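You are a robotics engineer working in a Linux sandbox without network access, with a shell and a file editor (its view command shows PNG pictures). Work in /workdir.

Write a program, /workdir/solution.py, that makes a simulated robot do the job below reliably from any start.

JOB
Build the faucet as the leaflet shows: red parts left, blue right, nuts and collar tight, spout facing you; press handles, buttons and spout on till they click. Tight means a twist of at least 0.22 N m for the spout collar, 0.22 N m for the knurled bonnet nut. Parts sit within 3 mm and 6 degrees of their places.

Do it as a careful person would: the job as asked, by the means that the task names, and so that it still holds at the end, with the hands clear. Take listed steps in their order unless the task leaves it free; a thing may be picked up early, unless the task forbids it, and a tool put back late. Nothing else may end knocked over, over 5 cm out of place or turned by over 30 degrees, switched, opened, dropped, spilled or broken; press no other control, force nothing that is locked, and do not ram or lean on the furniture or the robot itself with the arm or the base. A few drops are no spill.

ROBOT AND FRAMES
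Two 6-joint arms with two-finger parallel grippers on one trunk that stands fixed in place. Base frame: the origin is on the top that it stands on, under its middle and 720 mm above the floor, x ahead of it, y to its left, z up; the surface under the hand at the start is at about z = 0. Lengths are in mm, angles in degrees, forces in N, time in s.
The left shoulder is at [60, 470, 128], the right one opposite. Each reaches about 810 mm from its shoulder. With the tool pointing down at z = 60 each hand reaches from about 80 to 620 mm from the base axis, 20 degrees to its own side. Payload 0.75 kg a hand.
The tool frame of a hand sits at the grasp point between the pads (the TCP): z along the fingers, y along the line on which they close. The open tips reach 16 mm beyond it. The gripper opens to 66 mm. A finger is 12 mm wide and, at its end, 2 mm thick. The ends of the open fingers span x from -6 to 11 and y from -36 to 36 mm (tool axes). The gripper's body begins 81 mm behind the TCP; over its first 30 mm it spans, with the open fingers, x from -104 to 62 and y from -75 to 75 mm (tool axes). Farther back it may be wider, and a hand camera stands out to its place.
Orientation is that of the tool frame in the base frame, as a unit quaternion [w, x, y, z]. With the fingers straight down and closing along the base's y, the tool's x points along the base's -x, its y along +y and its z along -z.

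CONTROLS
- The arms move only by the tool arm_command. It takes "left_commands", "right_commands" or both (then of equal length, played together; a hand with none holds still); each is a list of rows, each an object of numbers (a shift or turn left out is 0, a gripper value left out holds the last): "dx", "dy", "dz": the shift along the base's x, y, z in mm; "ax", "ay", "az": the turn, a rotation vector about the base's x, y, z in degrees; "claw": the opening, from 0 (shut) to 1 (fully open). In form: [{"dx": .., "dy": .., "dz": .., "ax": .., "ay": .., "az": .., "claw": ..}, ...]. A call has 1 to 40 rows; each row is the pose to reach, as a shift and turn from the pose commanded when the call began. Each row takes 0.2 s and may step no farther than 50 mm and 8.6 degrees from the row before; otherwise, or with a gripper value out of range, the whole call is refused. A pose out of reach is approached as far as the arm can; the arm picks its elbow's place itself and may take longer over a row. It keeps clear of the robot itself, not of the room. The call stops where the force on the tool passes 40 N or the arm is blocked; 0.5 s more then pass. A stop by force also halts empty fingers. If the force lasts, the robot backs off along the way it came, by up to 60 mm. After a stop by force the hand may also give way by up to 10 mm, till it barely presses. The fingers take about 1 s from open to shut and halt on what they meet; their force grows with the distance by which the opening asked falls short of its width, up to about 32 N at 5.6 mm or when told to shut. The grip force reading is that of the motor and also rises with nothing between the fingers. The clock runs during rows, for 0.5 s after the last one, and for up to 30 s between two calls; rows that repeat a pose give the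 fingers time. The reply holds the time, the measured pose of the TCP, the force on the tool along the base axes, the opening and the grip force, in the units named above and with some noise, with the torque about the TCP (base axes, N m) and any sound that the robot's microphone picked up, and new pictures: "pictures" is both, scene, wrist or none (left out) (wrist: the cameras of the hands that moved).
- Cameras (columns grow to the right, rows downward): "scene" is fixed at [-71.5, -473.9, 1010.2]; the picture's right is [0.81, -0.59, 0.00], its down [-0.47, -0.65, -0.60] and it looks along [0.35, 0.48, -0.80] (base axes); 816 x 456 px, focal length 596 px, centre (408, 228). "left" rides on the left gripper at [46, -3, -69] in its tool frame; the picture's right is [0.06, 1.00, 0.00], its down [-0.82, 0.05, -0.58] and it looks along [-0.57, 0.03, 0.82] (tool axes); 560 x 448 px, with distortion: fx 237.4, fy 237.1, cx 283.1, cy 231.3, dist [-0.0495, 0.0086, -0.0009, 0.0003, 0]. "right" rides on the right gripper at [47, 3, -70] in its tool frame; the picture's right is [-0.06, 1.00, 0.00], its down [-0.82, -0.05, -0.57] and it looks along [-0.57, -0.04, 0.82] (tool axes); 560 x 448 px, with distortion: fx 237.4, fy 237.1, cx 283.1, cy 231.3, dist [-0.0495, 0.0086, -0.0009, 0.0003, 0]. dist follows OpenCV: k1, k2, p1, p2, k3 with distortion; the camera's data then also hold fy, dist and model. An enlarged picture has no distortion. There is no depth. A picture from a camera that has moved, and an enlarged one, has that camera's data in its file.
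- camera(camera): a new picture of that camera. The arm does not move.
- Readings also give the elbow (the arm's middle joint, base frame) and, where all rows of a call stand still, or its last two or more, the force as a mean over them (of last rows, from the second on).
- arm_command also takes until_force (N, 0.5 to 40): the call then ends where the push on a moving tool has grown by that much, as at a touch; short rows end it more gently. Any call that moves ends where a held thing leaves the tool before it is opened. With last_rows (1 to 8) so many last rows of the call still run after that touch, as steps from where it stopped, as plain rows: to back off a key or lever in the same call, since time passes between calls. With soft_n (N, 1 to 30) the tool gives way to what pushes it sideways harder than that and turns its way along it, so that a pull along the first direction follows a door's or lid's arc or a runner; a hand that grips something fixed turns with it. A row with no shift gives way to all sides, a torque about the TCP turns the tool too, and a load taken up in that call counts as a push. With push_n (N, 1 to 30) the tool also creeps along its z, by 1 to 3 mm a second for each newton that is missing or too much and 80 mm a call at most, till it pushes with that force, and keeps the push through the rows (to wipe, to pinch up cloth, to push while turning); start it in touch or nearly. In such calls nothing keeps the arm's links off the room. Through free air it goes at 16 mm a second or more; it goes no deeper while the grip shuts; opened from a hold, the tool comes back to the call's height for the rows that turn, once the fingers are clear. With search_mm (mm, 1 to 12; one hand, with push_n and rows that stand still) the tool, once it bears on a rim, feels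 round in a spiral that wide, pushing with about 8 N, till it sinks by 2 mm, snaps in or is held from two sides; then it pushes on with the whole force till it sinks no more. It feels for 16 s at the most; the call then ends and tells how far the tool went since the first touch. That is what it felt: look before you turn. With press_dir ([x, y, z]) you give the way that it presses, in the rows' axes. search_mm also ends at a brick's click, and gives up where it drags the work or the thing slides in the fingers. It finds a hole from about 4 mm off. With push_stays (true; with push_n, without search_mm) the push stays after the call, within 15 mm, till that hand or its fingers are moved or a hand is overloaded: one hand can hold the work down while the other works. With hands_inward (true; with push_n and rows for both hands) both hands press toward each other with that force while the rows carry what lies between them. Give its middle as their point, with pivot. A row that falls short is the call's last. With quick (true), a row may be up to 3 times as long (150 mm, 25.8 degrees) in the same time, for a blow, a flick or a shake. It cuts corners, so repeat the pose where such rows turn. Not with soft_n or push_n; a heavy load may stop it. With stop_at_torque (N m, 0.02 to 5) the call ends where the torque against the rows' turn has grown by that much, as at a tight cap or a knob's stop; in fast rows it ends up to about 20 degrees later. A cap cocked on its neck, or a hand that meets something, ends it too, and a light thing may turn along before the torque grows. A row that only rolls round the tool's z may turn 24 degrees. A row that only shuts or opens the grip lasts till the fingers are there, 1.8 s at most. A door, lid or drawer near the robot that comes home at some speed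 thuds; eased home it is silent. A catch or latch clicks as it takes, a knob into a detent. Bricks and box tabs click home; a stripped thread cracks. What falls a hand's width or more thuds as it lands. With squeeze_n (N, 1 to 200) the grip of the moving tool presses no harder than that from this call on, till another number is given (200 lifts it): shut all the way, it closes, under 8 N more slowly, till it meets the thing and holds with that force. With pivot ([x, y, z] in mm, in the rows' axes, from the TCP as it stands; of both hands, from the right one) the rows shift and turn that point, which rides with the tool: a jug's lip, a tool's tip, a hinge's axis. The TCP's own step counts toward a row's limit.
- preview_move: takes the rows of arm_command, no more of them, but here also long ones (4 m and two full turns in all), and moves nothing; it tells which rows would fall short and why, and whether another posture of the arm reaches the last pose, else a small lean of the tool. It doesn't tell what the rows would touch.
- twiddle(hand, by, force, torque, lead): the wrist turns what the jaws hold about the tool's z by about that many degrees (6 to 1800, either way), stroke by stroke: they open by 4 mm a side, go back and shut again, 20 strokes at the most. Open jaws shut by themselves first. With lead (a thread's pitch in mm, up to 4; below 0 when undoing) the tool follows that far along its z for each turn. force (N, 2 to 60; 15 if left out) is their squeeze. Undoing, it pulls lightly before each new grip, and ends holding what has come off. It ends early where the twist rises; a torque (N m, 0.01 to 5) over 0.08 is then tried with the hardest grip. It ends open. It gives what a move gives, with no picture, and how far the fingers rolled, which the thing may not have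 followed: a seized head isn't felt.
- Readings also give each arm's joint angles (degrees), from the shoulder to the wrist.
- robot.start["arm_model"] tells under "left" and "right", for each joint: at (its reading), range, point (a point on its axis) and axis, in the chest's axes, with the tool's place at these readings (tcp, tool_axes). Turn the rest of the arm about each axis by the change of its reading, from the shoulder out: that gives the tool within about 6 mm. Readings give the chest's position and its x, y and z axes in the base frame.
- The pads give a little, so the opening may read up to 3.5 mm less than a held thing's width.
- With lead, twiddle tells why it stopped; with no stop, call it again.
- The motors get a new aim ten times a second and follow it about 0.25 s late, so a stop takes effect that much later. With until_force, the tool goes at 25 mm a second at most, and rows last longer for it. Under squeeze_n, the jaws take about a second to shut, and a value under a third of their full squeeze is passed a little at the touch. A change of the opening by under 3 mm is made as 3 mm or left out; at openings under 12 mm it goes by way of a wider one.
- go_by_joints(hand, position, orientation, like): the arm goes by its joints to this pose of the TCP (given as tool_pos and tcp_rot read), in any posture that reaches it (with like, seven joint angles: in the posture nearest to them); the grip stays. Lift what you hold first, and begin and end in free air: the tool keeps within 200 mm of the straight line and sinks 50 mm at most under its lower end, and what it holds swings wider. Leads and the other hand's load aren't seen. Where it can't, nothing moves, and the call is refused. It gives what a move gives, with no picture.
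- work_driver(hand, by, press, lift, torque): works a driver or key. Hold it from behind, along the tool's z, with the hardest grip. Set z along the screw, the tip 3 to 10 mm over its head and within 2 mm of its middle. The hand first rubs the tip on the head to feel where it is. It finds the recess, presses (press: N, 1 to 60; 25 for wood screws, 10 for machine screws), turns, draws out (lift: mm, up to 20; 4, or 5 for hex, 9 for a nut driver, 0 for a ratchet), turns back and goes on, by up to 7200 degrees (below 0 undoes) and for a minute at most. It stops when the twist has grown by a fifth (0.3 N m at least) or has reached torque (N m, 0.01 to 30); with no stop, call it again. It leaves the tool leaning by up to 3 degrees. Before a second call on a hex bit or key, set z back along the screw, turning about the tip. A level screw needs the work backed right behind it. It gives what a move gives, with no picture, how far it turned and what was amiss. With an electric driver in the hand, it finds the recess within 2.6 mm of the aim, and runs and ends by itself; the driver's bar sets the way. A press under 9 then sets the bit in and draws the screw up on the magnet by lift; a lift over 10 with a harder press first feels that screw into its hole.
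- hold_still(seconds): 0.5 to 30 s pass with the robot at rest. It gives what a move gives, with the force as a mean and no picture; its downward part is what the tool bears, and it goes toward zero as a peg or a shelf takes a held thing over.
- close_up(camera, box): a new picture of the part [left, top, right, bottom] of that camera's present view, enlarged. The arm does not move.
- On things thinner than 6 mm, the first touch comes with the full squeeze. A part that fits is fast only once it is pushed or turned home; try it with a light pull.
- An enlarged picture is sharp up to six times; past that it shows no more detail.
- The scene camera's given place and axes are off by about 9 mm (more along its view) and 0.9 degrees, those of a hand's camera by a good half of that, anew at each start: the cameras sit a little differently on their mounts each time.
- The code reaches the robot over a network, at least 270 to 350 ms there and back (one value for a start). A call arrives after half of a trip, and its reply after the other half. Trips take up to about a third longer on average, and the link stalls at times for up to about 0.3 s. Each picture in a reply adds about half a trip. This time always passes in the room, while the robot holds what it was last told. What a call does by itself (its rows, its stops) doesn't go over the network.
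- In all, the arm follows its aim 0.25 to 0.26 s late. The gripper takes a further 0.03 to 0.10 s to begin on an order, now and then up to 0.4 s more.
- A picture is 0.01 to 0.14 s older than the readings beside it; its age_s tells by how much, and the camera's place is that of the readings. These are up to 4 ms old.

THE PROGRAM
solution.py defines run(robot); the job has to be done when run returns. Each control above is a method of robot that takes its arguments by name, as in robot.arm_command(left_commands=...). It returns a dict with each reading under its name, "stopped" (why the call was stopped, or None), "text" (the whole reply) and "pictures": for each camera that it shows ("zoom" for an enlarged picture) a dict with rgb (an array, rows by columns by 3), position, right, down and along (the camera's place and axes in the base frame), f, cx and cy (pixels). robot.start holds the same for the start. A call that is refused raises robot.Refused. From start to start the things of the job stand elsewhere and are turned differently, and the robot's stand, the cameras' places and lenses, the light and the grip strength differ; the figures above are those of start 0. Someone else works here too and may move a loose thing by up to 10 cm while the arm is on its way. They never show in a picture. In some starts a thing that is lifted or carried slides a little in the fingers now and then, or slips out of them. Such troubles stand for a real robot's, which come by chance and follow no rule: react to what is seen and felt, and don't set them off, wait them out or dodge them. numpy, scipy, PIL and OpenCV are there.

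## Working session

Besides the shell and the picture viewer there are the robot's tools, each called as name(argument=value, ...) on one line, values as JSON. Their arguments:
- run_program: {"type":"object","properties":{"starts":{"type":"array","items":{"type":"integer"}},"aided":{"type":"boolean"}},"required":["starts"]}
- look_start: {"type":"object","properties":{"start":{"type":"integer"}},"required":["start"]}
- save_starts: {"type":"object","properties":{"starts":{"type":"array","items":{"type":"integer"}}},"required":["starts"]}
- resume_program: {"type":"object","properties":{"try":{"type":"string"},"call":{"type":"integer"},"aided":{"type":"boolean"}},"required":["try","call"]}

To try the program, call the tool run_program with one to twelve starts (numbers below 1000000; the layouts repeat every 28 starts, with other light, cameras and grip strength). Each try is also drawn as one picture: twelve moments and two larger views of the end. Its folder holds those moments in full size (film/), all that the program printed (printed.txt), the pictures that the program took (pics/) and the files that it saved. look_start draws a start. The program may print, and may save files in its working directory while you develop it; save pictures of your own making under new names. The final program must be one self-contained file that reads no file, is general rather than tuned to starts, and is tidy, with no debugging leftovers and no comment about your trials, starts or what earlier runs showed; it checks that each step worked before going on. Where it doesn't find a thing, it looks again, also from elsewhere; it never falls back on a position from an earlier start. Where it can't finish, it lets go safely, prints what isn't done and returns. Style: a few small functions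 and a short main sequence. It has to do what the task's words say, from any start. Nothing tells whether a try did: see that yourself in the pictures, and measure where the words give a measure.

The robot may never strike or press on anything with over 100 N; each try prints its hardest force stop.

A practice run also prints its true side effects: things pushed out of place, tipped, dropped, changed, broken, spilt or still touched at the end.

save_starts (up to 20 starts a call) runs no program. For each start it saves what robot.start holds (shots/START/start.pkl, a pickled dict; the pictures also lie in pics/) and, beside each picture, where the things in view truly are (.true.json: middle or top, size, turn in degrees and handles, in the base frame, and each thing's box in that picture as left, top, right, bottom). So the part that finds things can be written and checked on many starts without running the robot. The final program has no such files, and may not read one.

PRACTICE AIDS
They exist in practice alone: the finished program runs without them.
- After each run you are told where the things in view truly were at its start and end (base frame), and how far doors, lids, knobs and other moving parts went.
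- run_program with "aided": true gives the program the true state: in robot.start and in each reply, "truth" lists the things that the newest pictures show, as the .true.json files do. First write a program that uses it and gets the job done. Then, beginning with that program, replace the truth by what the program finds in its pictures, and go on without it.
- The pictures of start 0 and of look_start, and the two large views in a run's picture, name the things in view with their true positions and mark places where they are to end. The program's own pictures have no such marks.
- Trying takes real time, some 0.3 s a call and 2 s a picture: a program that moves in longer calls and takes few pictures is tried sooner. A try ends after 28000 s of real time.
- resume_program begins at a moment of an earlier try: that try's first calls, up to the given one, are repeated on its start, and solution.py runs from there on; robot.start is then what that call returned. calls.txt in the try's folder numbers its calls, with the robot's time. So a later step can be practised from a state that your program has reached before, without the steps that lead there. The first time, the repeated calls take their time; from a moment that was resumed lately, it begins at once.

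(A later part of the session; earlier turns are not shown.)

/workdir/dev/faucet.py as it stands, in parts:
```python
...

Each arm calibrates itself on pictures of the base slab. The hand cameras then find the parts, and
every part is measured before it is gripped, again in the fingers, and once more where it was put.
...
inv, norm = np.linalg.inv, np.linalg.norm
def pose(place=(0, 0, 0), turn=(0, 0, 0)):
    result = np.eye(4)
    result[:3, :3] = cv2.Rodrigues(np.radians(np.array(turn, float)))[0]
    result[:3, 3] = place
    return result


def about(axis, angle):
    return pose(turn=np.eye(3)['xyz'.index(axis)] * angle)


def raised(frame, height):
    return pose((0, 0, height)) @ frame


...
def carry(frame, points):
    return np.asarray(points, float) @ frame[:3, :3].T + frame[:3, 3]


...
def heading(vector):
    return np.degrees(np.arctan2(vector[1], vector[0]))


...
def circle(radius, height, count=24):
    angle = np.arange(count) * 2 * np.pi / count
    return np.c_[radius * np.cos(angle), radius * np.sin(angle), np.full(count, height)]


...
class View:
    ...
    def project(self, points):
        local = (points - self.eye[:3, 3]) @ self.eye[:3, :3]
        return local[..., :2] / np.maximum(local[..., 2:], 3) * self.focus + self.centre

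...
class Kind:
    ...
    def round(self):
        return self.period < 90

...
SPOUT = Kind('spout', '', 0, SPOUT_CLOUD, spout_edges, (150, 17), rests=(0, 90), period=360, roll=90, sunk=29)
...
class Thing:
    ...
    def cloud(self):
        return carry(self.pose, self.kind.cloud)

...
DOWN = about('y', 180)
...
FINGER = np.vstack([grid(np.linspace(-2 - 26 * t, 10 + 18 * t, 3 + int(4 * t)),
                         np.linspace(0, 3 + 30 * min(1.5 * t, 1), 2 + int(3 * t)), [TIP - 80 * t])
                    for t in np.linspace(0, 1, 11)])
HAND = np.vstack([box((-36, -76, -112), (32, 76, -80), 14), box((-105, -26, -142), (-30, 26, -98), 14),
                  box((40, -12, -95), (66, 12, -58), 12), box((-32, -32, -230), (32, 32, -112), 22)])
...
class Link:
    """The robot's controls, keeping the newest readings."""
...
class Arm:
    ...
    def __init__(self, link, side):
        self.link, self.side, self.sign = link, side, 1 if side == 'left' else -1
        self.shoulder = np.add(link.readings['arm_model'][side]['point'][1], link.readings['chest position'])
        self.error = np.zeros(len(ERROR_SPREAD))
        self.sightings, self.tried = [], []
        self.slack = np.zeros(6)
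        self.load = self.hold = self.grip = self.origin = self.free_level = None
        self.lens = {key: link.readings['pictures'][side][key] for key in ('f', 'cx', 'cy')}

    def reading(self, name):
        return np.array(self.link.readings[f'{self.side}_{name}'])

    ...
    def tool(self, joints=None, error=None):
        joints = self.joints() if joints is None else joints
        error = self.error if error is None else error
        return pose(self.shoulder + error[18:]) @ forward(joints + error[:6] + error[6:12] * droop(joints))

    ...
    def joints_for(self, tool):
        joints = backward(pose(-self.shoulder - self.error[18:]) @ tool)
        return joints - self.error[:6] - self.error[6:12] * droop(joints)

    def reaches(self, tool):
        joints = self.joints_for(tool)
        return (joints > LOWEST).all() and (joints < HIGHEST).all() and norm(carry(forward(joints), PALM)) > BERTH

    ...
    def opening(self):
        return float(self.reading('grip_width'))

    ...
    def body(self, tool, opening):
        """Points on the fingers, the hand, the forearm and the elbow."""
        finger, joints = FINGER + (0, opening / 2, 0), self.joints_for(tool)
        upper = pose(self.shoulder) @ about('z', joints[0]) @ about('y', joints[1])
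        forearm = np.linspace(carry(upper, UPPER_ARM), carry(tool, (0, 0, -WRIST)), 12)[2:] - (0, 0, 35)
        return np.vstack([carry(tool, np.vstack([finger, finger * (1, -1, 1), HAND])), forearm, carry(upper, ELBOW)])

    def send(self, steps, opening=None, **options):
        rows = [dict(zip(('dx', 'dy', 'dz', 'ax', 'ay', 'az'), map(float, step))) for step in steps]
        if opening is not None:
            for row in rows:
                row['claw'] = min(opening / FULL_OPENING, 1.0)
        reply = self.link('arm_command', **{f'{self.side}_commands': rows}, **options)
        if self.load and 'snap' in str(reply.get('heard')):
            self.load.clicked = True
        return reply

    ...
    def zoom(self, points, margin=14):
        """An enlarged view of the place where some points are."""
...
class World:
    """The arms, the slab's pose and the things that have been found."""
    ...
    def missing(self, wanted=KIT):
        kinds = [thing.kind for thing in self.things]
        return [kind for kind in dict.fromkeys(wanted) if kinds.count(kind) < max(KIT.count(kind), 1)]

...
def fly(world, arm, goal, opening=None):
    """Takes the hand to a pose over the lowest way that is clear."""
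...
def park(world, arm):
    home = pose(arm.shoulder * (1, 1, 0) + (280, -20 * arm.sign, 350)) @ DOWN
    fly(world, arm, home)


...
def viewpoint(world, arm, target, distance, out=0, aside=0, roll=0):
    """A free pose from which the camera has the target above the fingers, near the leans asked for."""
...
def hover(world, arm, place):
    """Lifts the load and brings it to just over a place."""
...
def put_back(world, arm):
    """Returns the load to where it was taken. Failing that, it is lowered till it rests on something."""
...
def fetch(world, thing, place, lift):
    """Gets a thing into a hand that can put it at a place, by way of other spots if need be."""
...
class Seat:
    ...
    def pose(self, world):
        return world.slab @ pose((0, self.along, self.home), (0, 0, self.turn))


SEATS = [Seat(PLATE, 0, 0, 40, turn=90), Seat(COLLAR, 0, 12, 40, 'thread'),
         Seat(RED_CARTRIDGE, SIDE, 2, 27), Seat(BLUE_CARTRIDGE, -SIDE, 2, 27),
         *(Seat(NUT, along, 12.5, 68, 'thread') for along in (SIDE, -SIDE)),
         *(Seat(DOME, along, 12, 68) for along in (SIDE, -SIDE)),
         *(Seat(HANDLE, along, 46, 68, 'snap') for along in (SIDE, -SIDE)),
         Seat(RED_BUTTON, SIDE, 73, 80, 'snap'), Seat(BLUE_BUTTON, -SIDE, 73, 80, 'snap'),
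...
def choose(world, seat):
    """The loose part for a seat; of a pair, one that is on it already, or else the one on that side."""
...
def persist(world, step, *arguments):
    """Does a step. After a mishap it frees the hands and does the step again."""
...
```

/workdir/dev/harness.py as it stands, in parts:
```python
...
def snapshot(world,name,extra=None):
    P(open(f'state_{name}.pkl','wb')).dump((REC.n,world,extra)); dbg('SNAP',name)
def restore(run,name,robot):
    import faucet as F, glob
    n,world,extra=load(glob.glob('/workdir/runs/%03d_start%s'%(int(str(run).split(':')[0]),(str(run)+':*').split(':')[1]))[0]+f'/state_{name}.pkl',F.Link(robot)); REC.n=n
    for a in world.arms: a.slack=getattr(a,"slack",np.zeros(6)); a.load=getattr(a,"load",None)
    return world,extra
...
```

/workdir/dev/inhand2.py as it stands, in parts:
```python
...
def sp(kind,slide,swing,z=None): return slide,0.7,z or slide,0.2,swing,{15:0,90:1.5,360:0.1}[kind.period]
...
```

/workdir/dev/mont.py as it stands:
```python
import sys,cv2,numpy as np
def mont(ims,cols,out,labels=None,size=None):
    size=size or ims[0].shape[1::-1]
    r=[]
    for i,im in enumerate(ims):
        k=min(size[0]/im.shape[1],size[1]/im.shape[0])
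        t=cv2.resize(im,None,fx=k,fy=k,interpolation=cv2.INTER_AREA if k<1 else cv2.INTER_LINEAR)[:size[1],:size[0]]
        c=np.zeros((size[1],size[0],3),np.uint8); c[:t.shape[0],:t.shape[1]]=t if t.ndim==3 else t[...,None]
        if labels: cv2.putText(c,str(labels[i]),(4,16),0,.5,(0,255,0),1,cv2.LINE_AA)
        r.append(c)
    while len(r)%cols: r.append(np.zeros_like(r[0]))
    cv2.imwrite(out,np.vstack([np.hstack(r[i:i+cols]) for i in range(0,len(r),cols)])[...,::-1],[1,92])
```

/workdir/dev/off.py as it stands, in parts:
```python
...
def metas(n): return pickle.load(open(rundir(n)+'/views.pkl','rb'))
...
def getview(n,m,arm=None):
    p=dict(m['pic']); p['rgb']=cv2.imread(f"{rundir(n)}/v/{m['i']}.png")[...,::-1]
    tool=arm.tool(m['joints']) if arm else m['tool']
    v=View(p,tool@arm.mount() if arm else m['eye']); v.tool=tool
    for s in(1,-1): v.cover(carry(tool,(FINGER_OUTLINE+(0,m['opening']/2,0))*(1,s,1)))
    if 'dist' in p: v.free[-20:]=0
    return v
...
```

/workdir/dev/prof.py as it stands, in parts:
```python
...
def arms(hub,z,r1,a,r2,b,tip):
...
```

```bash
cd /workdir; grep -n SNAP runs/044_start151/dbg.txt; cat > /tmp/body.py <<'E'
import cv2
from mont import mont
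def main(R):
    w,_=H.restore('44:151','surveyed',R); L,Rr=w.arms; ims=[]
    park(w,L); park(w,Rr)
    for lean,rolls in ((75,(0,)),(0,(0,90,-90,150))):
      for roll in rolls:
        T=pose((250,-130,330))@about('z',60)@about('y',-lean)@DOWN@about('z',roll)
        dbg(Rr.reaches(T),Rr.joints_for(T)); fly(w,Rr,T,44)
        c=carry(Rr.tool(),(-20,0,-110))
        V=viewpoint(w,L,c,330,75); fly(w,L,V,66)
        pts=carry(Rr.tool(),np.vstack([HAND,FINGER+(0,22,0),(FINGER+(0,22,0))*(1,-1,1)]))
        v=L.zoom(pts); H.VIEWS[-1]['other']=Rr.tool()
E
dev/mk
```

```text
40:[79 257s] SNAP surveyed
```

resume_program(try="044_start151", call=79)

```text
start 151: the program ran to its end; ended at 308 s after 19 calls; force stops 0; side effects: none; picture: runs/046_start151/film.png
truly, at the start (base frame, mm): faucet deck plate middle [329.0, 41.0, 6.0], turned -11.0 degrees; red valve cartridge middle [425.0, -326.0, 33.0], turned -111.0 degrees; handle dome middle [105.0, 280.0, 16.0], turned -134.0 degrees; blue valve cartridge middle [386.0, -335.0, 33.0], turned -99.0 degrees; handle dome middle [109.0, -22.0, 16.0], turned 47.0 degrees; spout collar middle [386.0, 229.0, 14.0], turned -59.0 degrees; knurled bonnet nut middle [53.0, 130.0, 10.0], turned -171.0 degrees; cross handle middle [170.0, -636.0, 17.0], turned 58.0 degrees; red index button middle [339.0, -189.0, 9.0], turned -7.0 degrees; knurled bonnet nut middle [218.0, 158.0, 10.0], turned 97.0 degrees; blue index button middle [318.0, -232.0, 9.0], turned -7.0 degrees; gooseneck spout middle [387.0, -503.0, 120.0], turned 10.0 degrees; faucet parts block middle [294.0, -462.0, 20.0], turned -80.0 degrees; leaflet middle [566.0, -251.0, 133.0], turned -90.0 degrees
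truly, at the end (base frame, mm): faucet deck plate middle [329.0, 41.0, 6.0], turned -11.0 degrees; red valve cartridge middle [425.0, -326.0, 33.0], turned -111.0 degrees; handle dome middle [105.0, 280.0, 16.0], turned -134.0 degrees; blue valve cartridge middle [386.0, -335.0, 33.0], turned -99.0 degrees; handle dome middle [109.0, -22.0, 16.0], turned 47.0 degrees; spout collar middle [386.0, 229.0, 14.0], turned -59.0 degrees; knurled bonnet nut middle [53.0, 130.0, 10.0], turned -171.0 degrees; cross handle middle [170.0, -636.0, 17.0], turned 58.0 degrees; red index button middle [339.0, -189.0, 9.0], turned -7.0 degrees; knurled bonnet nut middle [218.0, 158.0, 10.0], turned 97.0 degrees; cross handle middle [76.0, -284.0, 17.0], turned -83.0 degrees; blue index button middle [318.0, -232.0, 9.0], turned -7.0 degrees; gooseneck spout middle [387.0, -503.0, 120.0], turned 10.0 degrees; leaflet middle [566.0, -251.0, 133.0], turned -90.0 degrees
```

```bash
cd /workdir; cat runs/046_start151/dbg.txt | tail -12; cat > /tmp/t.py <<'E'
from off import *
M=metas(46); ims=[]
for m in M:
    v=getview(46,m); im=np.clip(255*(v.rgb/255.)**0.5,0,255).astype(np.uint8).copy()
    pts=carry(m['other'],np.vstack([HAND]))
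    for u in v.project(pts): cv2.circle(im,tuple(int(x) for x in u),1,(255,0,0),-1)
    ims.append(im)
mont(ims,3,'out/a.jpg',size=(600,480))
E
dev/py /tmp/t.py
```

```text
[81 265s] True [ 61.13 -30.85 127.72 -10.1   10.58  12.23]
[84 275s] True [ 60.34  10.37  56.59   0.41 115.19   2.23]
[87 280s] True [ 60.34  10.37  56.59   0.41 115.19  92.23]
[90 286s] True [ 60.34  10.37  56.59   0.41 115.19 -87.77]
[94 296s] True [ 60.34  10.37  56.59   0.41 115.19 152.23]
[98 307s] real 20.95876669883728
```

View /workdir/out/a.jpg

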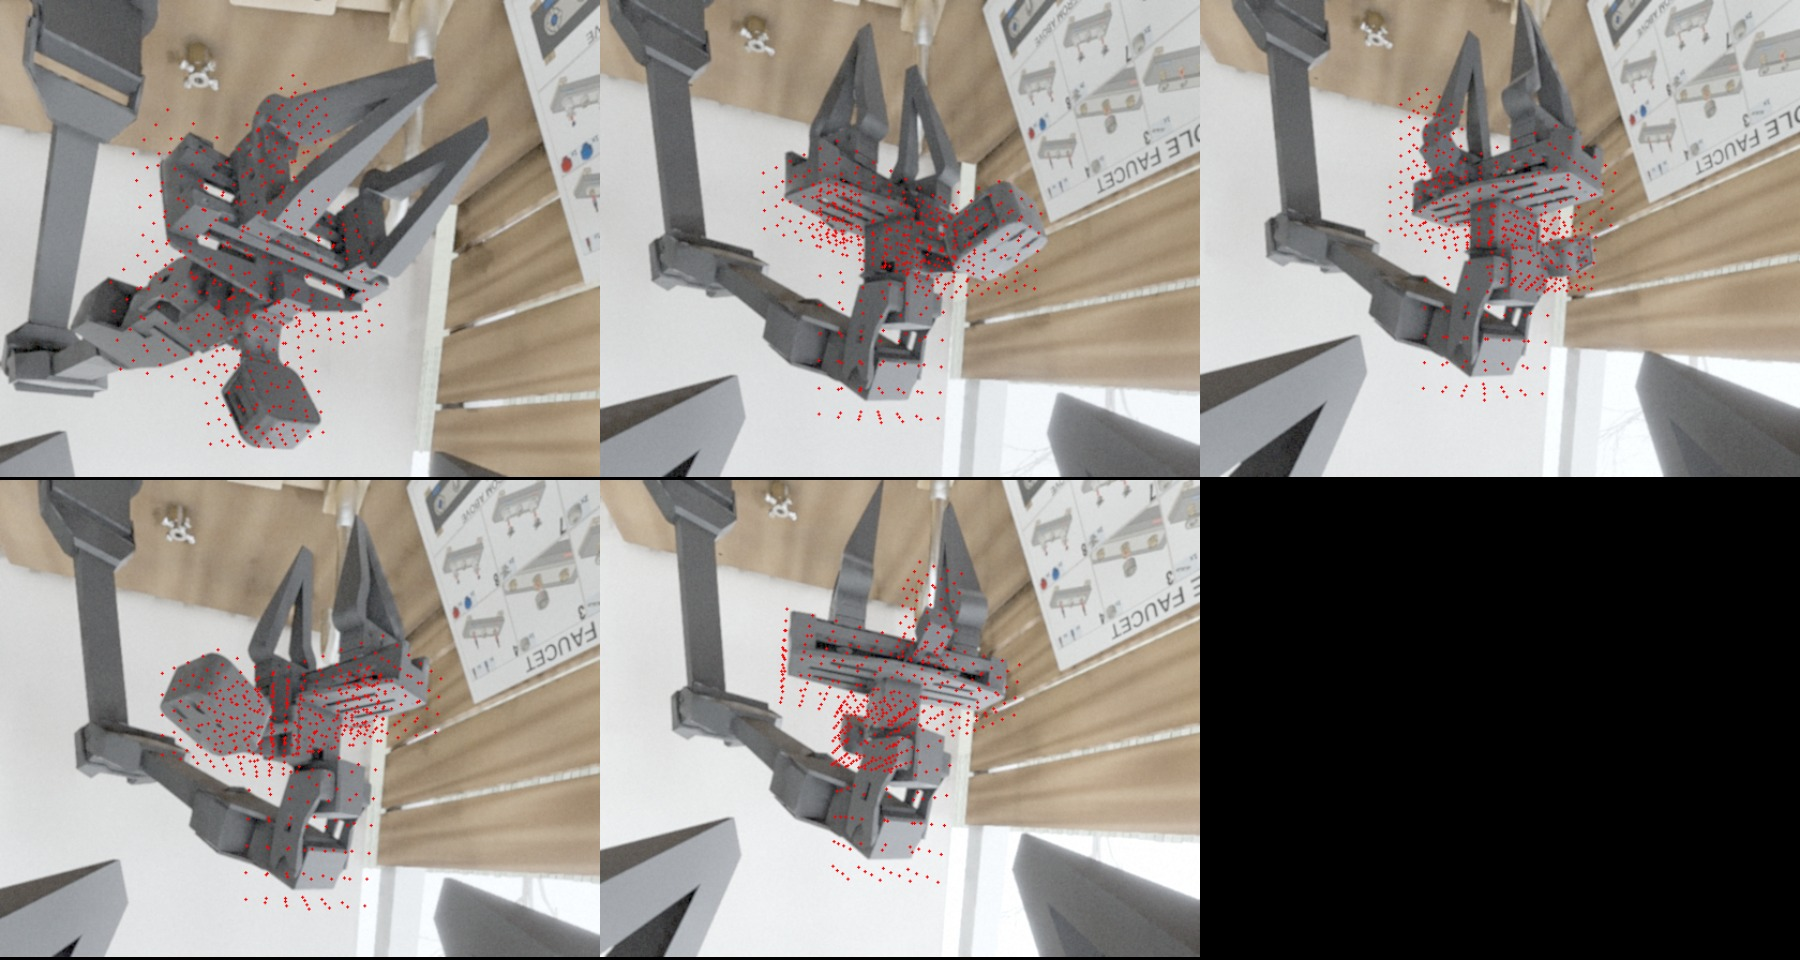

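```bash
cd /workdir; cat > /tmp/body.py <<'E'
import cv2,os
AIDED=True
WATCH=[0]
_call=F.Link.__call__
def call(s,control,**k):
    r=_call(s,control,**k)
    if WATCH[0] and control=='arm_command':
        z=H.REC.close_up(camera='scene',box=WATCH[0]); os.makedirs('w',exist_ok=True); cv2.imwrite(f'w/{H.REC.n}.jpg',z['pictures']['zoom']['rgb'][...,::-1])
        a=W[0].arms[1]; sp=[t for t in W[0].things if t.kind is SPOUT][0]; pts=a.body(a.tool(),a.opening()); d=cKDTree(sp.cloud()).query(pts)[0]
        dbg('WATCH',a.tool()[:3,3],a.reading('force'),'gap %.0f'%d.min(),carry(inv(a.tool()),pts[d.argmin()]),[(t['name'][-5:],t['centre'],t['yaw'],t['tilt']) for t in z.get('truth',[]) if t['name'][-5:] in('spout','block')])
    return r
F.Link.__call__=call
W=[]
def main(R):
    w=World(R); W.append(w)
    persist(w,survey); H.snapshot(w,'surveyed'); dbg('SURVEY',[(t.kind.name,t.pose[:3,3].round().tolist(),round(heading(t.pose[:,0]))) for t in w.things],w.missing())
    for seat in SEATS[:10]:
        t=choose(w,seat); t.pose=seat.pose(w); t.fitted=True
    p=R.start['pictures']['scene']; q=np.array([360,-480,130])-p['position']; u=p['f']*np.array([q@p['right'],q@p['down']])/(q@p['along'])+(p['cx'],p['cy'])
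    for seat in SEATS[10:12]:
        WATCH[0]=[int(x) for x in (u[0]-130,max(u[1]-100,0),u[0]+130,min(u[1]+100,p['rgb'].shape[0]))]
        t=choose(w,seat); m=fetch(w,t,seat.pose(w),35); hover(w,m.arm,raised(m.goal,7))
        WATCH[0]=0; put_back(w,m.arm); t.pose=seat.pose(w); t.fitted=True
E
dev/mk
```

```text
(no output)
```

run_program(starts=[157], aided=true)

```text
start 157: the program ran to its end; ended at 280 s after 91 calls; force stops 1, the hardest at 49 N; side effects: none; picture: runs/047_start157/film.png
truly, at the start (base frame, mm): faucet deck plate middle [347.0, 60.0, 6.0], turned -1.0 degrees; red valve cartridge middle [144.0, -568.0, 33.0], turned -107.0 degrees; handle dome middle [309.0, 227.0, 16.0], turned 102.0 degrees; blue valve cartridge middle [424.0, -239.0, 33.0], turned -163.0 degrees; handle dome middle [406.0, -152.0, 16.0], turned 129.0 degrees; spout collar middle [431.0, 154.0, 14.0], turned -12.0 degrees; knurled bonnet nut middle [183.0, 201.0, 10.0], turned -170.0 degrees; cross handle middle [211.0, -607.0, 17.0], turned 84.0 degrees; red index button middle [379.0, -625.0, 9.0], turned -40.0 degrees; knurled bonnet nut middle [521.0, 192.0, 10.0], turned -106.0 degrees; cross handle middle [485.0, -425.0, 17.0], turned -134.0 degrees; blue index button middle [342.0, -583.0, 9.0], turned 74.0 degrees; gooseneck spout middle [404.0, -500.0, 120.0], turned 0.0 degrees; faucet parts block middle [319.0, -445.0, 20.0], turned -90.0 degrees; leaflet middle [611.0, -120.0, 133.0], turned -90.0 degrees
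truly, at the end (base frame, mm): faucet deck plate middle [347.0, 60.0, 6.0], turned -1.0 degrees; red valve cartridge middle [144.0, -568.0, 33.0], turned -107.0 degrees; handle dome middle [309.0, 227.0, 16.0], turned 102.0 degrees; blue valve cartridge middle [424.0, -239.0, 33.0], turned -163.0 degrees; handle dome middle [406.0, -152.0, 16.0], turned 129.0 degrees; spout collar middle [431.0, 154.0, 14.0], turned -12.0 degrees; knurled bonnet nut middle [183.0, 201.0, 10.0], turned -170.0 degrees; cross handle middle [211.0, -607.0, 17.0], turned 84.0 degrees; red index button middle [379.0, -625.0, 9.0], turned -40.0 degrees; knurled bonnet nut middle [521.0, 192.0, 10.0], turned -106.0 degrees; cross handle middle [485.0, -425.0, 17.0], turned -134.0 degrees; blue index button middle [342.0, -583.0, 9.0], turned 74.0 degrees; gooseneck spout middle [404.0, -500.0, 120.0], turned 0.0 degrees; faucet parts block middle [319.0, -445.0, 20.0], turned -90.0 degrees; leaflet middle [611.0, -120.0, 133.0], turned -90.0 degrees
```

```bash
cd /workdir; sed -n '/SURVEY/,$p' runs/047_start157/dbg.txt | cut -c1-330
```

```text
[79 256s] SURVEY [('leaflet', [522.0, -117.0, 0.0], 0), ('block', [324.0, -445.0, 0.0], 0), ('spout', [407.0, -444.0, 10.0], -90), ('red cartridge', [148.0, -568.0, 0.0], 0), ('red button', [296.0, -164.0, 50.0], 0), ('blue button', [348.0, -583.0, 0.0], 0), ('dome', [310.0, 228.0, 0.0], 0), ('collar', [432.0, 154.0, 0.0], 0), (
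[79 256s] PLAN red button [ 295.88 -164.38   50.04] right True cost 11.0 lean 0 [289.04 -88.19 123.  ] tilts 0>0 2.4s
[81 266s] WATCH [ 300.42 -157.93  144.47] [0.7 1.2 4.8] gap 242 [ 32. -76. -80.] [('spout', [404.0, -500.0, 120.0], 0.0, 2), ('block', [319.0, -445.0, 20.0], -90.0, 0)]
[83 268s] WATCH [ 298.19 -160.47  113.45] [1.  0.7 3.8] gap 235 [ 32. -76. -80.] [('spout', [404.0, -500.0, 120.0], 0.0, 2), ('block', [319.0, -445.0, 20.0], -90.0, 0)]
[84 268s]   IDENT v 45 red [ 295.88 -164.38] -> ('red button', 0, array([ 291., -184.,   55.])) idge0:0.09/1 tton0:0.96/23 idge90:0.14/3 tton90:0.28/6 tton180:0.00/0 3.8s
[85 268s]     measure v 46 red button [6.  6.  0.5 0.3 0.3 0. ] share 0.31 10 moved [ -4.56 -17.51   0.49  -0.15  -0.02   0.  ]
[87 275s] WATCH [ 280.91 -170.01  114.98] [7.1 7.5 0.4] gap 227 [ 32. -76. -80.] [('spout', [404.0, -500.0, 120.0], 0.0, 2), ('block', [319.0, -445.0, 20.0], -90.0, 0)]
[89 277s] WATCH [ 282.23 -172.13  107.19] [-4.5 -2.1 19.2] gap 224 [ 32. -76. -80.] [('spout', [404.0, -500.0, 120.0], 0.0, 2), ('block', [319.0, -445.0, 20.0], -90.0, 0)]
[90 280s]   STOP arm_command stopped in row 5 (right hand): the force on the tool passed its limit at 49 N (the readings are from after the stop); the commanded pose is now the measured one
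[91 280s] WATCH [ 281.69 -172.    107.02] [-3.5 -3.9 -0.9] gap 224 [ 32. -76. -80.] [('spout', [404.0, -500.0, 120.0], 0.0, 2), ('block', [319.0, -445.0, 20.0], -90.0, 0)]
[91 280s] Traceback (most recent call last):
  File "solution.py", line 11, in run
    try: main(R)
         ~~~~^^^
  File "solution.py", line 111, in main
    t=choose(w,seat); m=fetch(w,t,seat.pose(w),35); hover(w,m.arm,raised(m.goal,7))
                        ~~~~~^^^^^^^^^^^^^^^^^^^^^
  File "/workdir/dev/faucet.py", line 1490, in fetch
    take(world, thing, move)
    ~~~~^^^^^^^^^^^^^^^^^^^^
  File "solution.py", line 18, in f
    pre=after(None,*a,**k); r=old(*a,**k); after((r,pre),*a,**k); return r
                              ~~~^^^^^^^^
  File "/workdir/dev/faucet.py", line 1357, in take
    approach(arm, thing, grip)
    ~~~~~~~~^^^^^^^^^^^^^^^^^^
  File "/workdir/dev/faucet.py", line 1322, in approach
    arm.settle(*(backed(thing.pose @ grip.tool, grip.depth + more) for more in (24, 0)))
    ~~~~~~~~~~^^^^^^^^^^^^^^^^^^^^^^^^^^^^^^^^^^^^^^^^^^^^^^^^^^^^^^^^^^^^^^^^^^^^^^^^^^
  File "solution.py", line 18, in f
    pre=after(None,*a,**k); r=old(*a,**k); after((r,pre),*a,**k); return r
                              ~~~^^^^^^^^
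  File "/workdir/dev/faucet.py", line 714, in settle
    self.follow([joints + rest * lead], 20 if rest == 1 else 4)
    ~~~~~~~~~~~^^^^^^^^^^^^^^^^^^^^^^^^^^^^^^^^^^^^^^^^^^^^^^^^
  File "/workdir/dev/faucet.py", line 705, in follow
    raise Trouble(f'the {self.side} arm was stopped: {reply["stopped"]}')
faucet.Trouble: the right arm was stopped: stopped in row 5 (right hand): the force on the tool passed its limit at 49 N (the readings are from after the stop); the commanded pose is now the measured one

[91 280s] real 174.134703874588
```

```bash
cd /workdir; grep -n "IDENT.*red\|SCAN" runs/047_start157/dbg.txt | cut -c1-250; cat dev/sheet.py; cat dev/src/b_view.py
```

```text
10:[23 76s] SCAN right [ 229.53 -530.97  290.67] [ -17.84  -45.46  116.35   -0.82   89.61 -138.14] sees 81 wall -965 missing ['deck plate', 'red cartridge', 'blue cartridge', 'red button', 'blue button', 'nut', 'collar', 'dome', 'handle']
22:[53 191s]   IDENT v 26 red [ 148.02 -566.52] -> ('red cartridge', 0, array([ 148., -569.,   -1.])) idge0:0.61/81 tton0:0.54/17 0.5s
23:[54 191s]   IDENT v 27 red [ 308.61 -113.85] -> ('red button', 0, array([ 306., -125.,    8.])) idge0:0.16/5 tton0:0.43/13 idge90:0.26/9 tton90:0.47/16 tton180:0.29/8 4.3s
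26:[56 191s] SCAN right [ 242.04 -469.62  285.18] [ -0.14 -19.93 101.77  -0.12 119.66  -0.05] sees 83 wall -965 missing ['deck plate', 'blue cartridge', 'nut', 'dome', 'handle']
30:[61 206s] SCAN left [275.97 291.46 287.37] [-39.71  -1.65  82.7   -0.8  119.05  -2.61] sees 106 wall -965 missing ['deck plate', 'blue cartridge', 'nut', 'dome', 'handle']
34:[67 216s] SCAN right [ 200.05 -355.12  291.41] [ 39.27 -20.31 100.77  -0.21 120.54  -0.54] sees 73 wall -965 missing ['deck plate', 'nut', 'handle']
37:[72 227s] SCAN left [239.99 470.72 288.09] [  0.13 -20.2  101.33  -0.79 119.37  -2.37] sees 110 wall -965 missing ['deck plate', 'handle']
39:[75 244s] SCAN left [250.72 141.62 289.11] [-59.92   5.23  71.5   -1.   103.47  66.98] sees 74 wall -965 missing ['handle']
41:[79 256s] SCAN right [ 271.42 -647.36  289.58] [-40.23  -1.89  82.8   -0.01 120.79  -0.13] sees 77 wall -965 missing []
47:[84 268s]   IDENT v 45 red [ 295.88 -164.38] -> ('red button', 0, array([ 291., -184.,   55.])) idge0:0.09/1 tton0:0.96/23 idge90:0.14/3 tton90:0.28/6 tton180:0.00/0 3.8s
"""sheet.py RUN [first last] : montage of the views of a run"""
from off import *
n=sys.argv[1]; M=metas(n)
sel=[int(a) for a in sys.argv[2].split(',')] if len(sys.argv)>2 and ',' in sys.argv[2] else range(int(sys.argv[2]),min(int(sys.argv[3]),len(M))) if len(sys.argv)>3 else range(len(M))
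ims=[cv2.imread(f"{rundir(n)}/v/{i}.png")[...,::-1] for i in sel]
c=4 if len(ims)>6 else 3 if len(ims)>4 else 2
mont(ims,c,'/workdir/out/s.jpg',[f"{i} {M[i]['tag']}" for i in sel],(400,320) if c==4 else (520,416))


# ---------------------------------------------------------------- pictures and edge models

# A tint weighs red, green and blue so that a clear edge makes a step of about one, higher inside.
# Polished parts mirror what is round them, so any change of colour counts as their edge.
ANY = np.zeros(3)
LIGHT = np.array([1, 1, 1]) / 120
YELLOW = np.array([1, 1, 0]) / 80
COOL = np.array([-1, 0, 1]) / 20
CHROME = np.array([0, 0, 1]) / 35
RED = np.array([1, -0.8, -0.2]) / 35
BLUE = np.array([-1, 0, 1]) / 45
UP = np.array([0, 0, 1.0])


def edges(points, tangents, tint, facing=UP):
    """Rows of point, tangent (inside on its left), tint and the side from which it can be seen."""
    return np.hstack([np.broadcast_to(a, np.shape(points)) for a in (points, tangents, tint, facing)])


def line(start, end, tint, count, facing=UP):
    start, end = np.array(start, float), np.array(end, float)
    points = start + np.outer(np.arange(count) + 0.5, end - start) / count
    return edges(points, (end - start) / norm(end - start), tint, facing)


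def ring(radius, height, tint, x=0, y=0, count=36):
    points = circle(radius, height, count)
    return edges(points + (x, y, 0), np.cross(UP, points) / radius, tint)


def frame_of(x, y, half_x, half_y, tint, step, height=0):
    """The four sides of a level rectangle."""
    corners = np.array([(1, -1), (1, 1), (-1, 1), (-1, -1), (1, -1)]) * (half_x, half_y) + (x, y)
    return np.vstack([line((*a, height), (*b, height), tint, int(norm(b - a) / step))
                      for a, b in zip(corners, corners[1:])])


def unit(vectors):
    return vectors / (norm(vectors, axis=-1, keepdims=True) + 1e-9)


class Lathe:
    """The edge model of a turned part, from the corners (radius, height) of its section, counterclockwise."""

    def __init__(self, *corners, grooves=(), upto=np.inf):
        self.corners, self.grooves, self.upto = np.array(corners, float), grooves, upto
        self.solid = np.zeros((320, 120), np.uint8)
        cv2.fillPoly(self.solid, [np.round(self.corners * 4).astype(np.int32) + (0, 2)], 1)
        self.solid = cv2.erode(self.solid, np.ones((3, 3)))

    def __call__(self, eye):
        sides = np.roll(self.corners, -1, 0) - self.corners
        normals = unit(sides[:, ::-1] * (1, -1))
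        rows = [ring(radius, height, ANY) for radius, height in self.grooves]
        for (radius, height), side, before, after in zip(self.corners, sides, np.roll(normals, 1, 0), normals):
            rim = ring(radius + 1e-3, height, ANY, count=int(14 + 2 * radius))
            sight = np.c_[unit(rim[:, :2]) @ eye[:2] - radius, eye[2] - rim[:, 2]]
            first, second = sight @ before > 0, sight @ after > 0
            rows.append(rim[(radius > 0) & ((first != second) | first & (before @ after < 0.8))])
            reach = radius - after[1] * (eye[2] - height) / max(after[0], 1e-6)
            for sign in (1, -1) if after[0] > 0 and abs(reach) < 0.9 * norm(eye[:2]) and norm(side) > 2 else ():
                turn = about('z', heading(eye) + sign * np.degrees(np.arccos(reach / norm(eye[:2]))))
                ends = carry(turn, [(radius, 0, height), (radius + side[0], 0, height + side[1])])
                rows.append(line(*ends, ANY, int(norm(side) / 2.5) + 1))
        rows = np.vstack(rows) * (np.arange(12) < 9)
        return rows[~self.hides(rows[:, :3], eye) & (rows[:, 2] < self.upto)]

    def hides(self, points, eye):
        probes = points[:, None] + unit(eye - points)[:, None] * np.arange(1, 70, 1.5)[:, None]
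        cells = np.stack([norm(probes[..., :2], axis=2), probes[..., 2]], -1) * 4 + (0, 2)
        return sample(self.solid, cells).any(1)


def pipe(axis, radius, eye):
    """The outline of a bent tube from points along its middle."""
    tangents = unit(np.gradient(axis, axis=0))
    across = unit(np.cross(tangents, eye - axis))
    return np.vstack([edges(axis + side * across, tangents, ANY, 0) for side in (radius, -radius)])


def placed(model, frame):
    """An edge model moved to a pose."""
    def rows_from(eye):
        rows = model(carry(inv(frame), eye))
        turn = frame[:3, :3].T
        return np.hstack([carry(frame, rows[:, :3]), rows[:, 3:6] @ turn, rows[:, 6:9], rows[:, 9:] @ turn])
    return rows_from


class View:
    """A picture without distortion, with the pose of its camera and what the fingers leave free."""

    def __init__(self, picture, eye):
        self.eye = eye
        self.focus = np.array([picture['f'], picture.get('fy', picture['f'])])
        self.centre = np.array([picture['cx'], picture['cy']]) - 0.5
        rgb = np.ascontiguousarray(picture['rgb'])
        if 'dist' in picture:
            matrix = np.r_[np.c_[np.diag(self.focus), self.centre], [[0, 0, 1]]]
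            rgb = cv2.undistort(rgb, matrix, np.array(picture['dist'], float))
        self.rgb = rgb.astype(np.float32)
        self.free = np.ones(rgb.shape[:2], np.uint8)
        self.grain = min(np.sqrt(picture['f'] / 237), 2)

    def project(self, points):
        local = (points - self.eye[:3, 3]) @ self.eye[:3, :3]
        return local[..., :2] / np.maximum(local[..., 2:], 3) * self.focus + self.centre

    def cast(self, pixels, height):
        rays = np.c_[(pixels - self.centre) / self.focus, np.ones(len(pixels))] @ self.eye[:3, :3].T
        return self.eye[:3, 3] + rays * (height - self.eye[2, 3]) / np.minimum(rays[:, 2:], -0.05)

    def cover(self, points):
        cv2.fillPoly(self.free, [self.project(points).astype(np.int32)], 0)

    def shadow(self, clouds):
        """The pixels that some things take up."""
        mask, points = np.zeros_like(self.free), np.vstack(clouds)
        for pixel, depth in zip(self.project(points).astype(int).tolist(), carry(inv(self.eye), points)[:, 2]):
            if depth > 40:
                cv2.circle(mask, pixel, int(8 * self.focus[0] / depth) + 1, 1, -1)
        return mask > 0

    def trace(self, model, frame):
        """The edges of a model that face the camera, their pixels and their outward normals."""
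        rows = model(carry(inv(frame), self.eye[:3, 3]))
        facing = ((carry(inv(frame), self.eye[:3, 3]) - rows[:, :3]) * rows[:, 9:]).sum(1) >= 0
        rows = rows[facing] if facing.any() else rows
        pixels = self.project(carry(frame, rows[:, :3]))
        along = self.project(carry(frame, rows[:, :3] + 0.1 * rows[:, 3:6])) - pixels
        normals = along[:, ::-1] * (-1, 1) / (norm(along, axis=1, keepdims=True) + 1e-9)
        return rows, pixels, normals


def sample(image, pixels):
    pixels = np.clip(pixels, -9, 9999).astype(np.float32)
    return cv2.remap(image, pixels[..., 0], pixels[..., 1], cv2.INTER_LINEAR)


def contrast(steps, tints):
    """How well some steps of colour suit the tints of their edges."""
    return (steps * tints).sum(-1) + ~tints.any(-1) * norm(steps, axis=-1) / 45


def seek(view, model, frame, spread, rounds=5, count=1500):
    """The pose near frame, within a spread along and about its own axes, with the best contrast."""
    random = np.random.default_rng(0)
    mean, cover = np.zeros(6), np.diag(np.square(spread) + 1e-6)
    for _ in range(rounds):
        rows, pixels, normals = view.trace(model, frame @ pose(mean[:3], mean[3:]))
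        steps = random.multivariate_normal(mean, cover, count)
        turns = Rotation.from_rotvec(steps[:, 3:], degrees=True).as_matrix()
        spots = view.project(carry(frame, rows[:, :3] @ turns.transpose(0, 2, 1) + steps[:, None, :3]))
        gap = np.clip(np.median(spots.std(0)) / 5, 1.5, 5 * view.grain)
        rgb = cv2.GaussianBlur(view.rgb, (0, 0), gap / 2)
        inner, outer = spots - gap * normals, spots + gap * normals
        values = contrast(sample(rgb, inner) - sample(rgb, outer), rows[:, 6:9])
        seen = sample(view.free, inner) * sample(view.free, outer)
        order = np.argsort(-(np.clip(values, -1, 1) * seen).sum(1))
        best = steps[order[:count // 100]]
        mean, cover = best[:3].mean(0), 0.5 * np.cov(best.T) + 0.12 * cover
    return frame @ pose(best[0, :3], best[0, 3:])


def find_edges(view, rows, pixels, normals, reach):
    """How far along its normal each edge lies in the picture, whether it is clear, and in view."""
    offsets = np.arange(-reach - 3, reach + 3.1, 0.5)
    spots = pixels[:, None] + normals[:, None] * offsets[:, None] * view.grain
    values = sum(sample(view.rgb, spots + normals[:, None, ::-1] * (-aside, aside) * view.grain) for aside in (-1, 0, 1))
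    slope = contrast(-gaussian_filter1d(values / 3, 2, axis=1, order=1), rows[:, None, 6:9])
    free = sample(view.free, spots).astype(np.float32)
    free = cv2.erode(free, np.ones((1, 9), np.uint8))
    peak = 6 + np.argmax((slope * free * (1 - 0.5 * (offsets / reach) ** 2))[:, 6:-6], 1)
    left, top, right = (slope[np.arange(len(peak)), peak + i] for i in (-1, 0, 1))
    fraction = np.clip((left - right) / np.minimum(left - 2 * top + right, -1e-9) / 2, -1, 1)
    seen = free[:, len(offsets) // 2] > 0
    return offsets[peak] + fraction / 2, seen & (top > 0.04) & (top >= np.maximum(left, right)), seen


class Fit:
    """A model's pose fitted to the edges in a view, starting within a spread of a guess."""

    def __init__(self, view, model, guess, spread, reaches=(10, 6, 4, 3, 2)):
        prior, step = np.diag(1 / np.square(spread)), np.zeros(6)
        self.pose, self.share, self.count, self.weight = guess, 0, 0, prior
        for reach in reaches:
            rows, pixels, normals = view.trace(model, self.pose)
            offsets, clear, seen = find_edges(view, rows, pixels, normals, reach)
            if clear.sum() < 8:
                self.share = self.count = 0
                return
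            nudged = [self.pose @ pose(d[:3], d[3:]) for d in np.eye(6) * 0.01]
            slopes = np.array([((view.project(carry(f, rows[:, :3])) - pixels) * normals).sum(1)
                               for f in nudged]).T * 100 / view.grain
            change = np.zeros(6)
            for scale in np.array([1, 0.5, 0.3, 0.25, 0.25]) * reach:
                trust = clear / (1 + ((offsets - slopes @ change) / scale) ** 2) / 1.5
                self.weight = slopes.T * trust @ slopes
                change = np.linalg.solve(self.weight + prior, slopes.T * trust @ offsets - prior @ step)
            step += change
            self.pose = self.pose @ pose(change[:3], change[3:])
        self.count = (clear & (abs(offsets - slopes @ change) < 1)).sum()
        self.share = self.count / max(seen.sum(), len(rows) / 3)

    @property
    def score(self):
        return self.count * self.share


def locate(view, model, guess, spread, rounds=5):
    """The best of some fits within a spread of a guess."""
    found = seek(view, model, guess, spread, rounds)
    starts = (guess, (3, 2, 2)), (found, (4, 3, 2)), (found, (10, 6, 4, 3, 2))
    return max((Fit(view, model, start, np.add(spread, 0.01), reaches) for start, reaches in starts),
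               key=lambda fit: fit.score)
```

```bash
cd /workdir; cat dev/fits.py; dev/py dev/sheet.py 47 25,27,45,46
```

```text
"""fits.py RUN i,j,k : draw the logged fits (guess in blue, best fit coloured)"""
from off import *
n=sys.argv[1]; M=metas(n); sel=[int(a) for a in sys.argv[2].split(',')]
K={k.name:k for k in vars(F).values() if isinstance(k,Kind)}
ims=[];lab=[]
for i in sel:
    v=getview(n,M[i]); fs=M[i].get('fits',[])
    if fs:
        f=max(fs,key=lambda f:f[3]*f[4]); im=draw(v,K[f[0]].edges,f[2]); lab.append(f'{i} {f[0]} {f[3]:.2f}/{f[4]}')
    else: im=v.rgb.astype(np.uint8); lab.append(str(i))
    ims.append(im)
c=4 if len(ims)>6 else 3 if len(ims)>4 else 2
mont(ims,c,'/workdir/out/s.jpg',lab,(400,320) if c==4 else (520,416))
```

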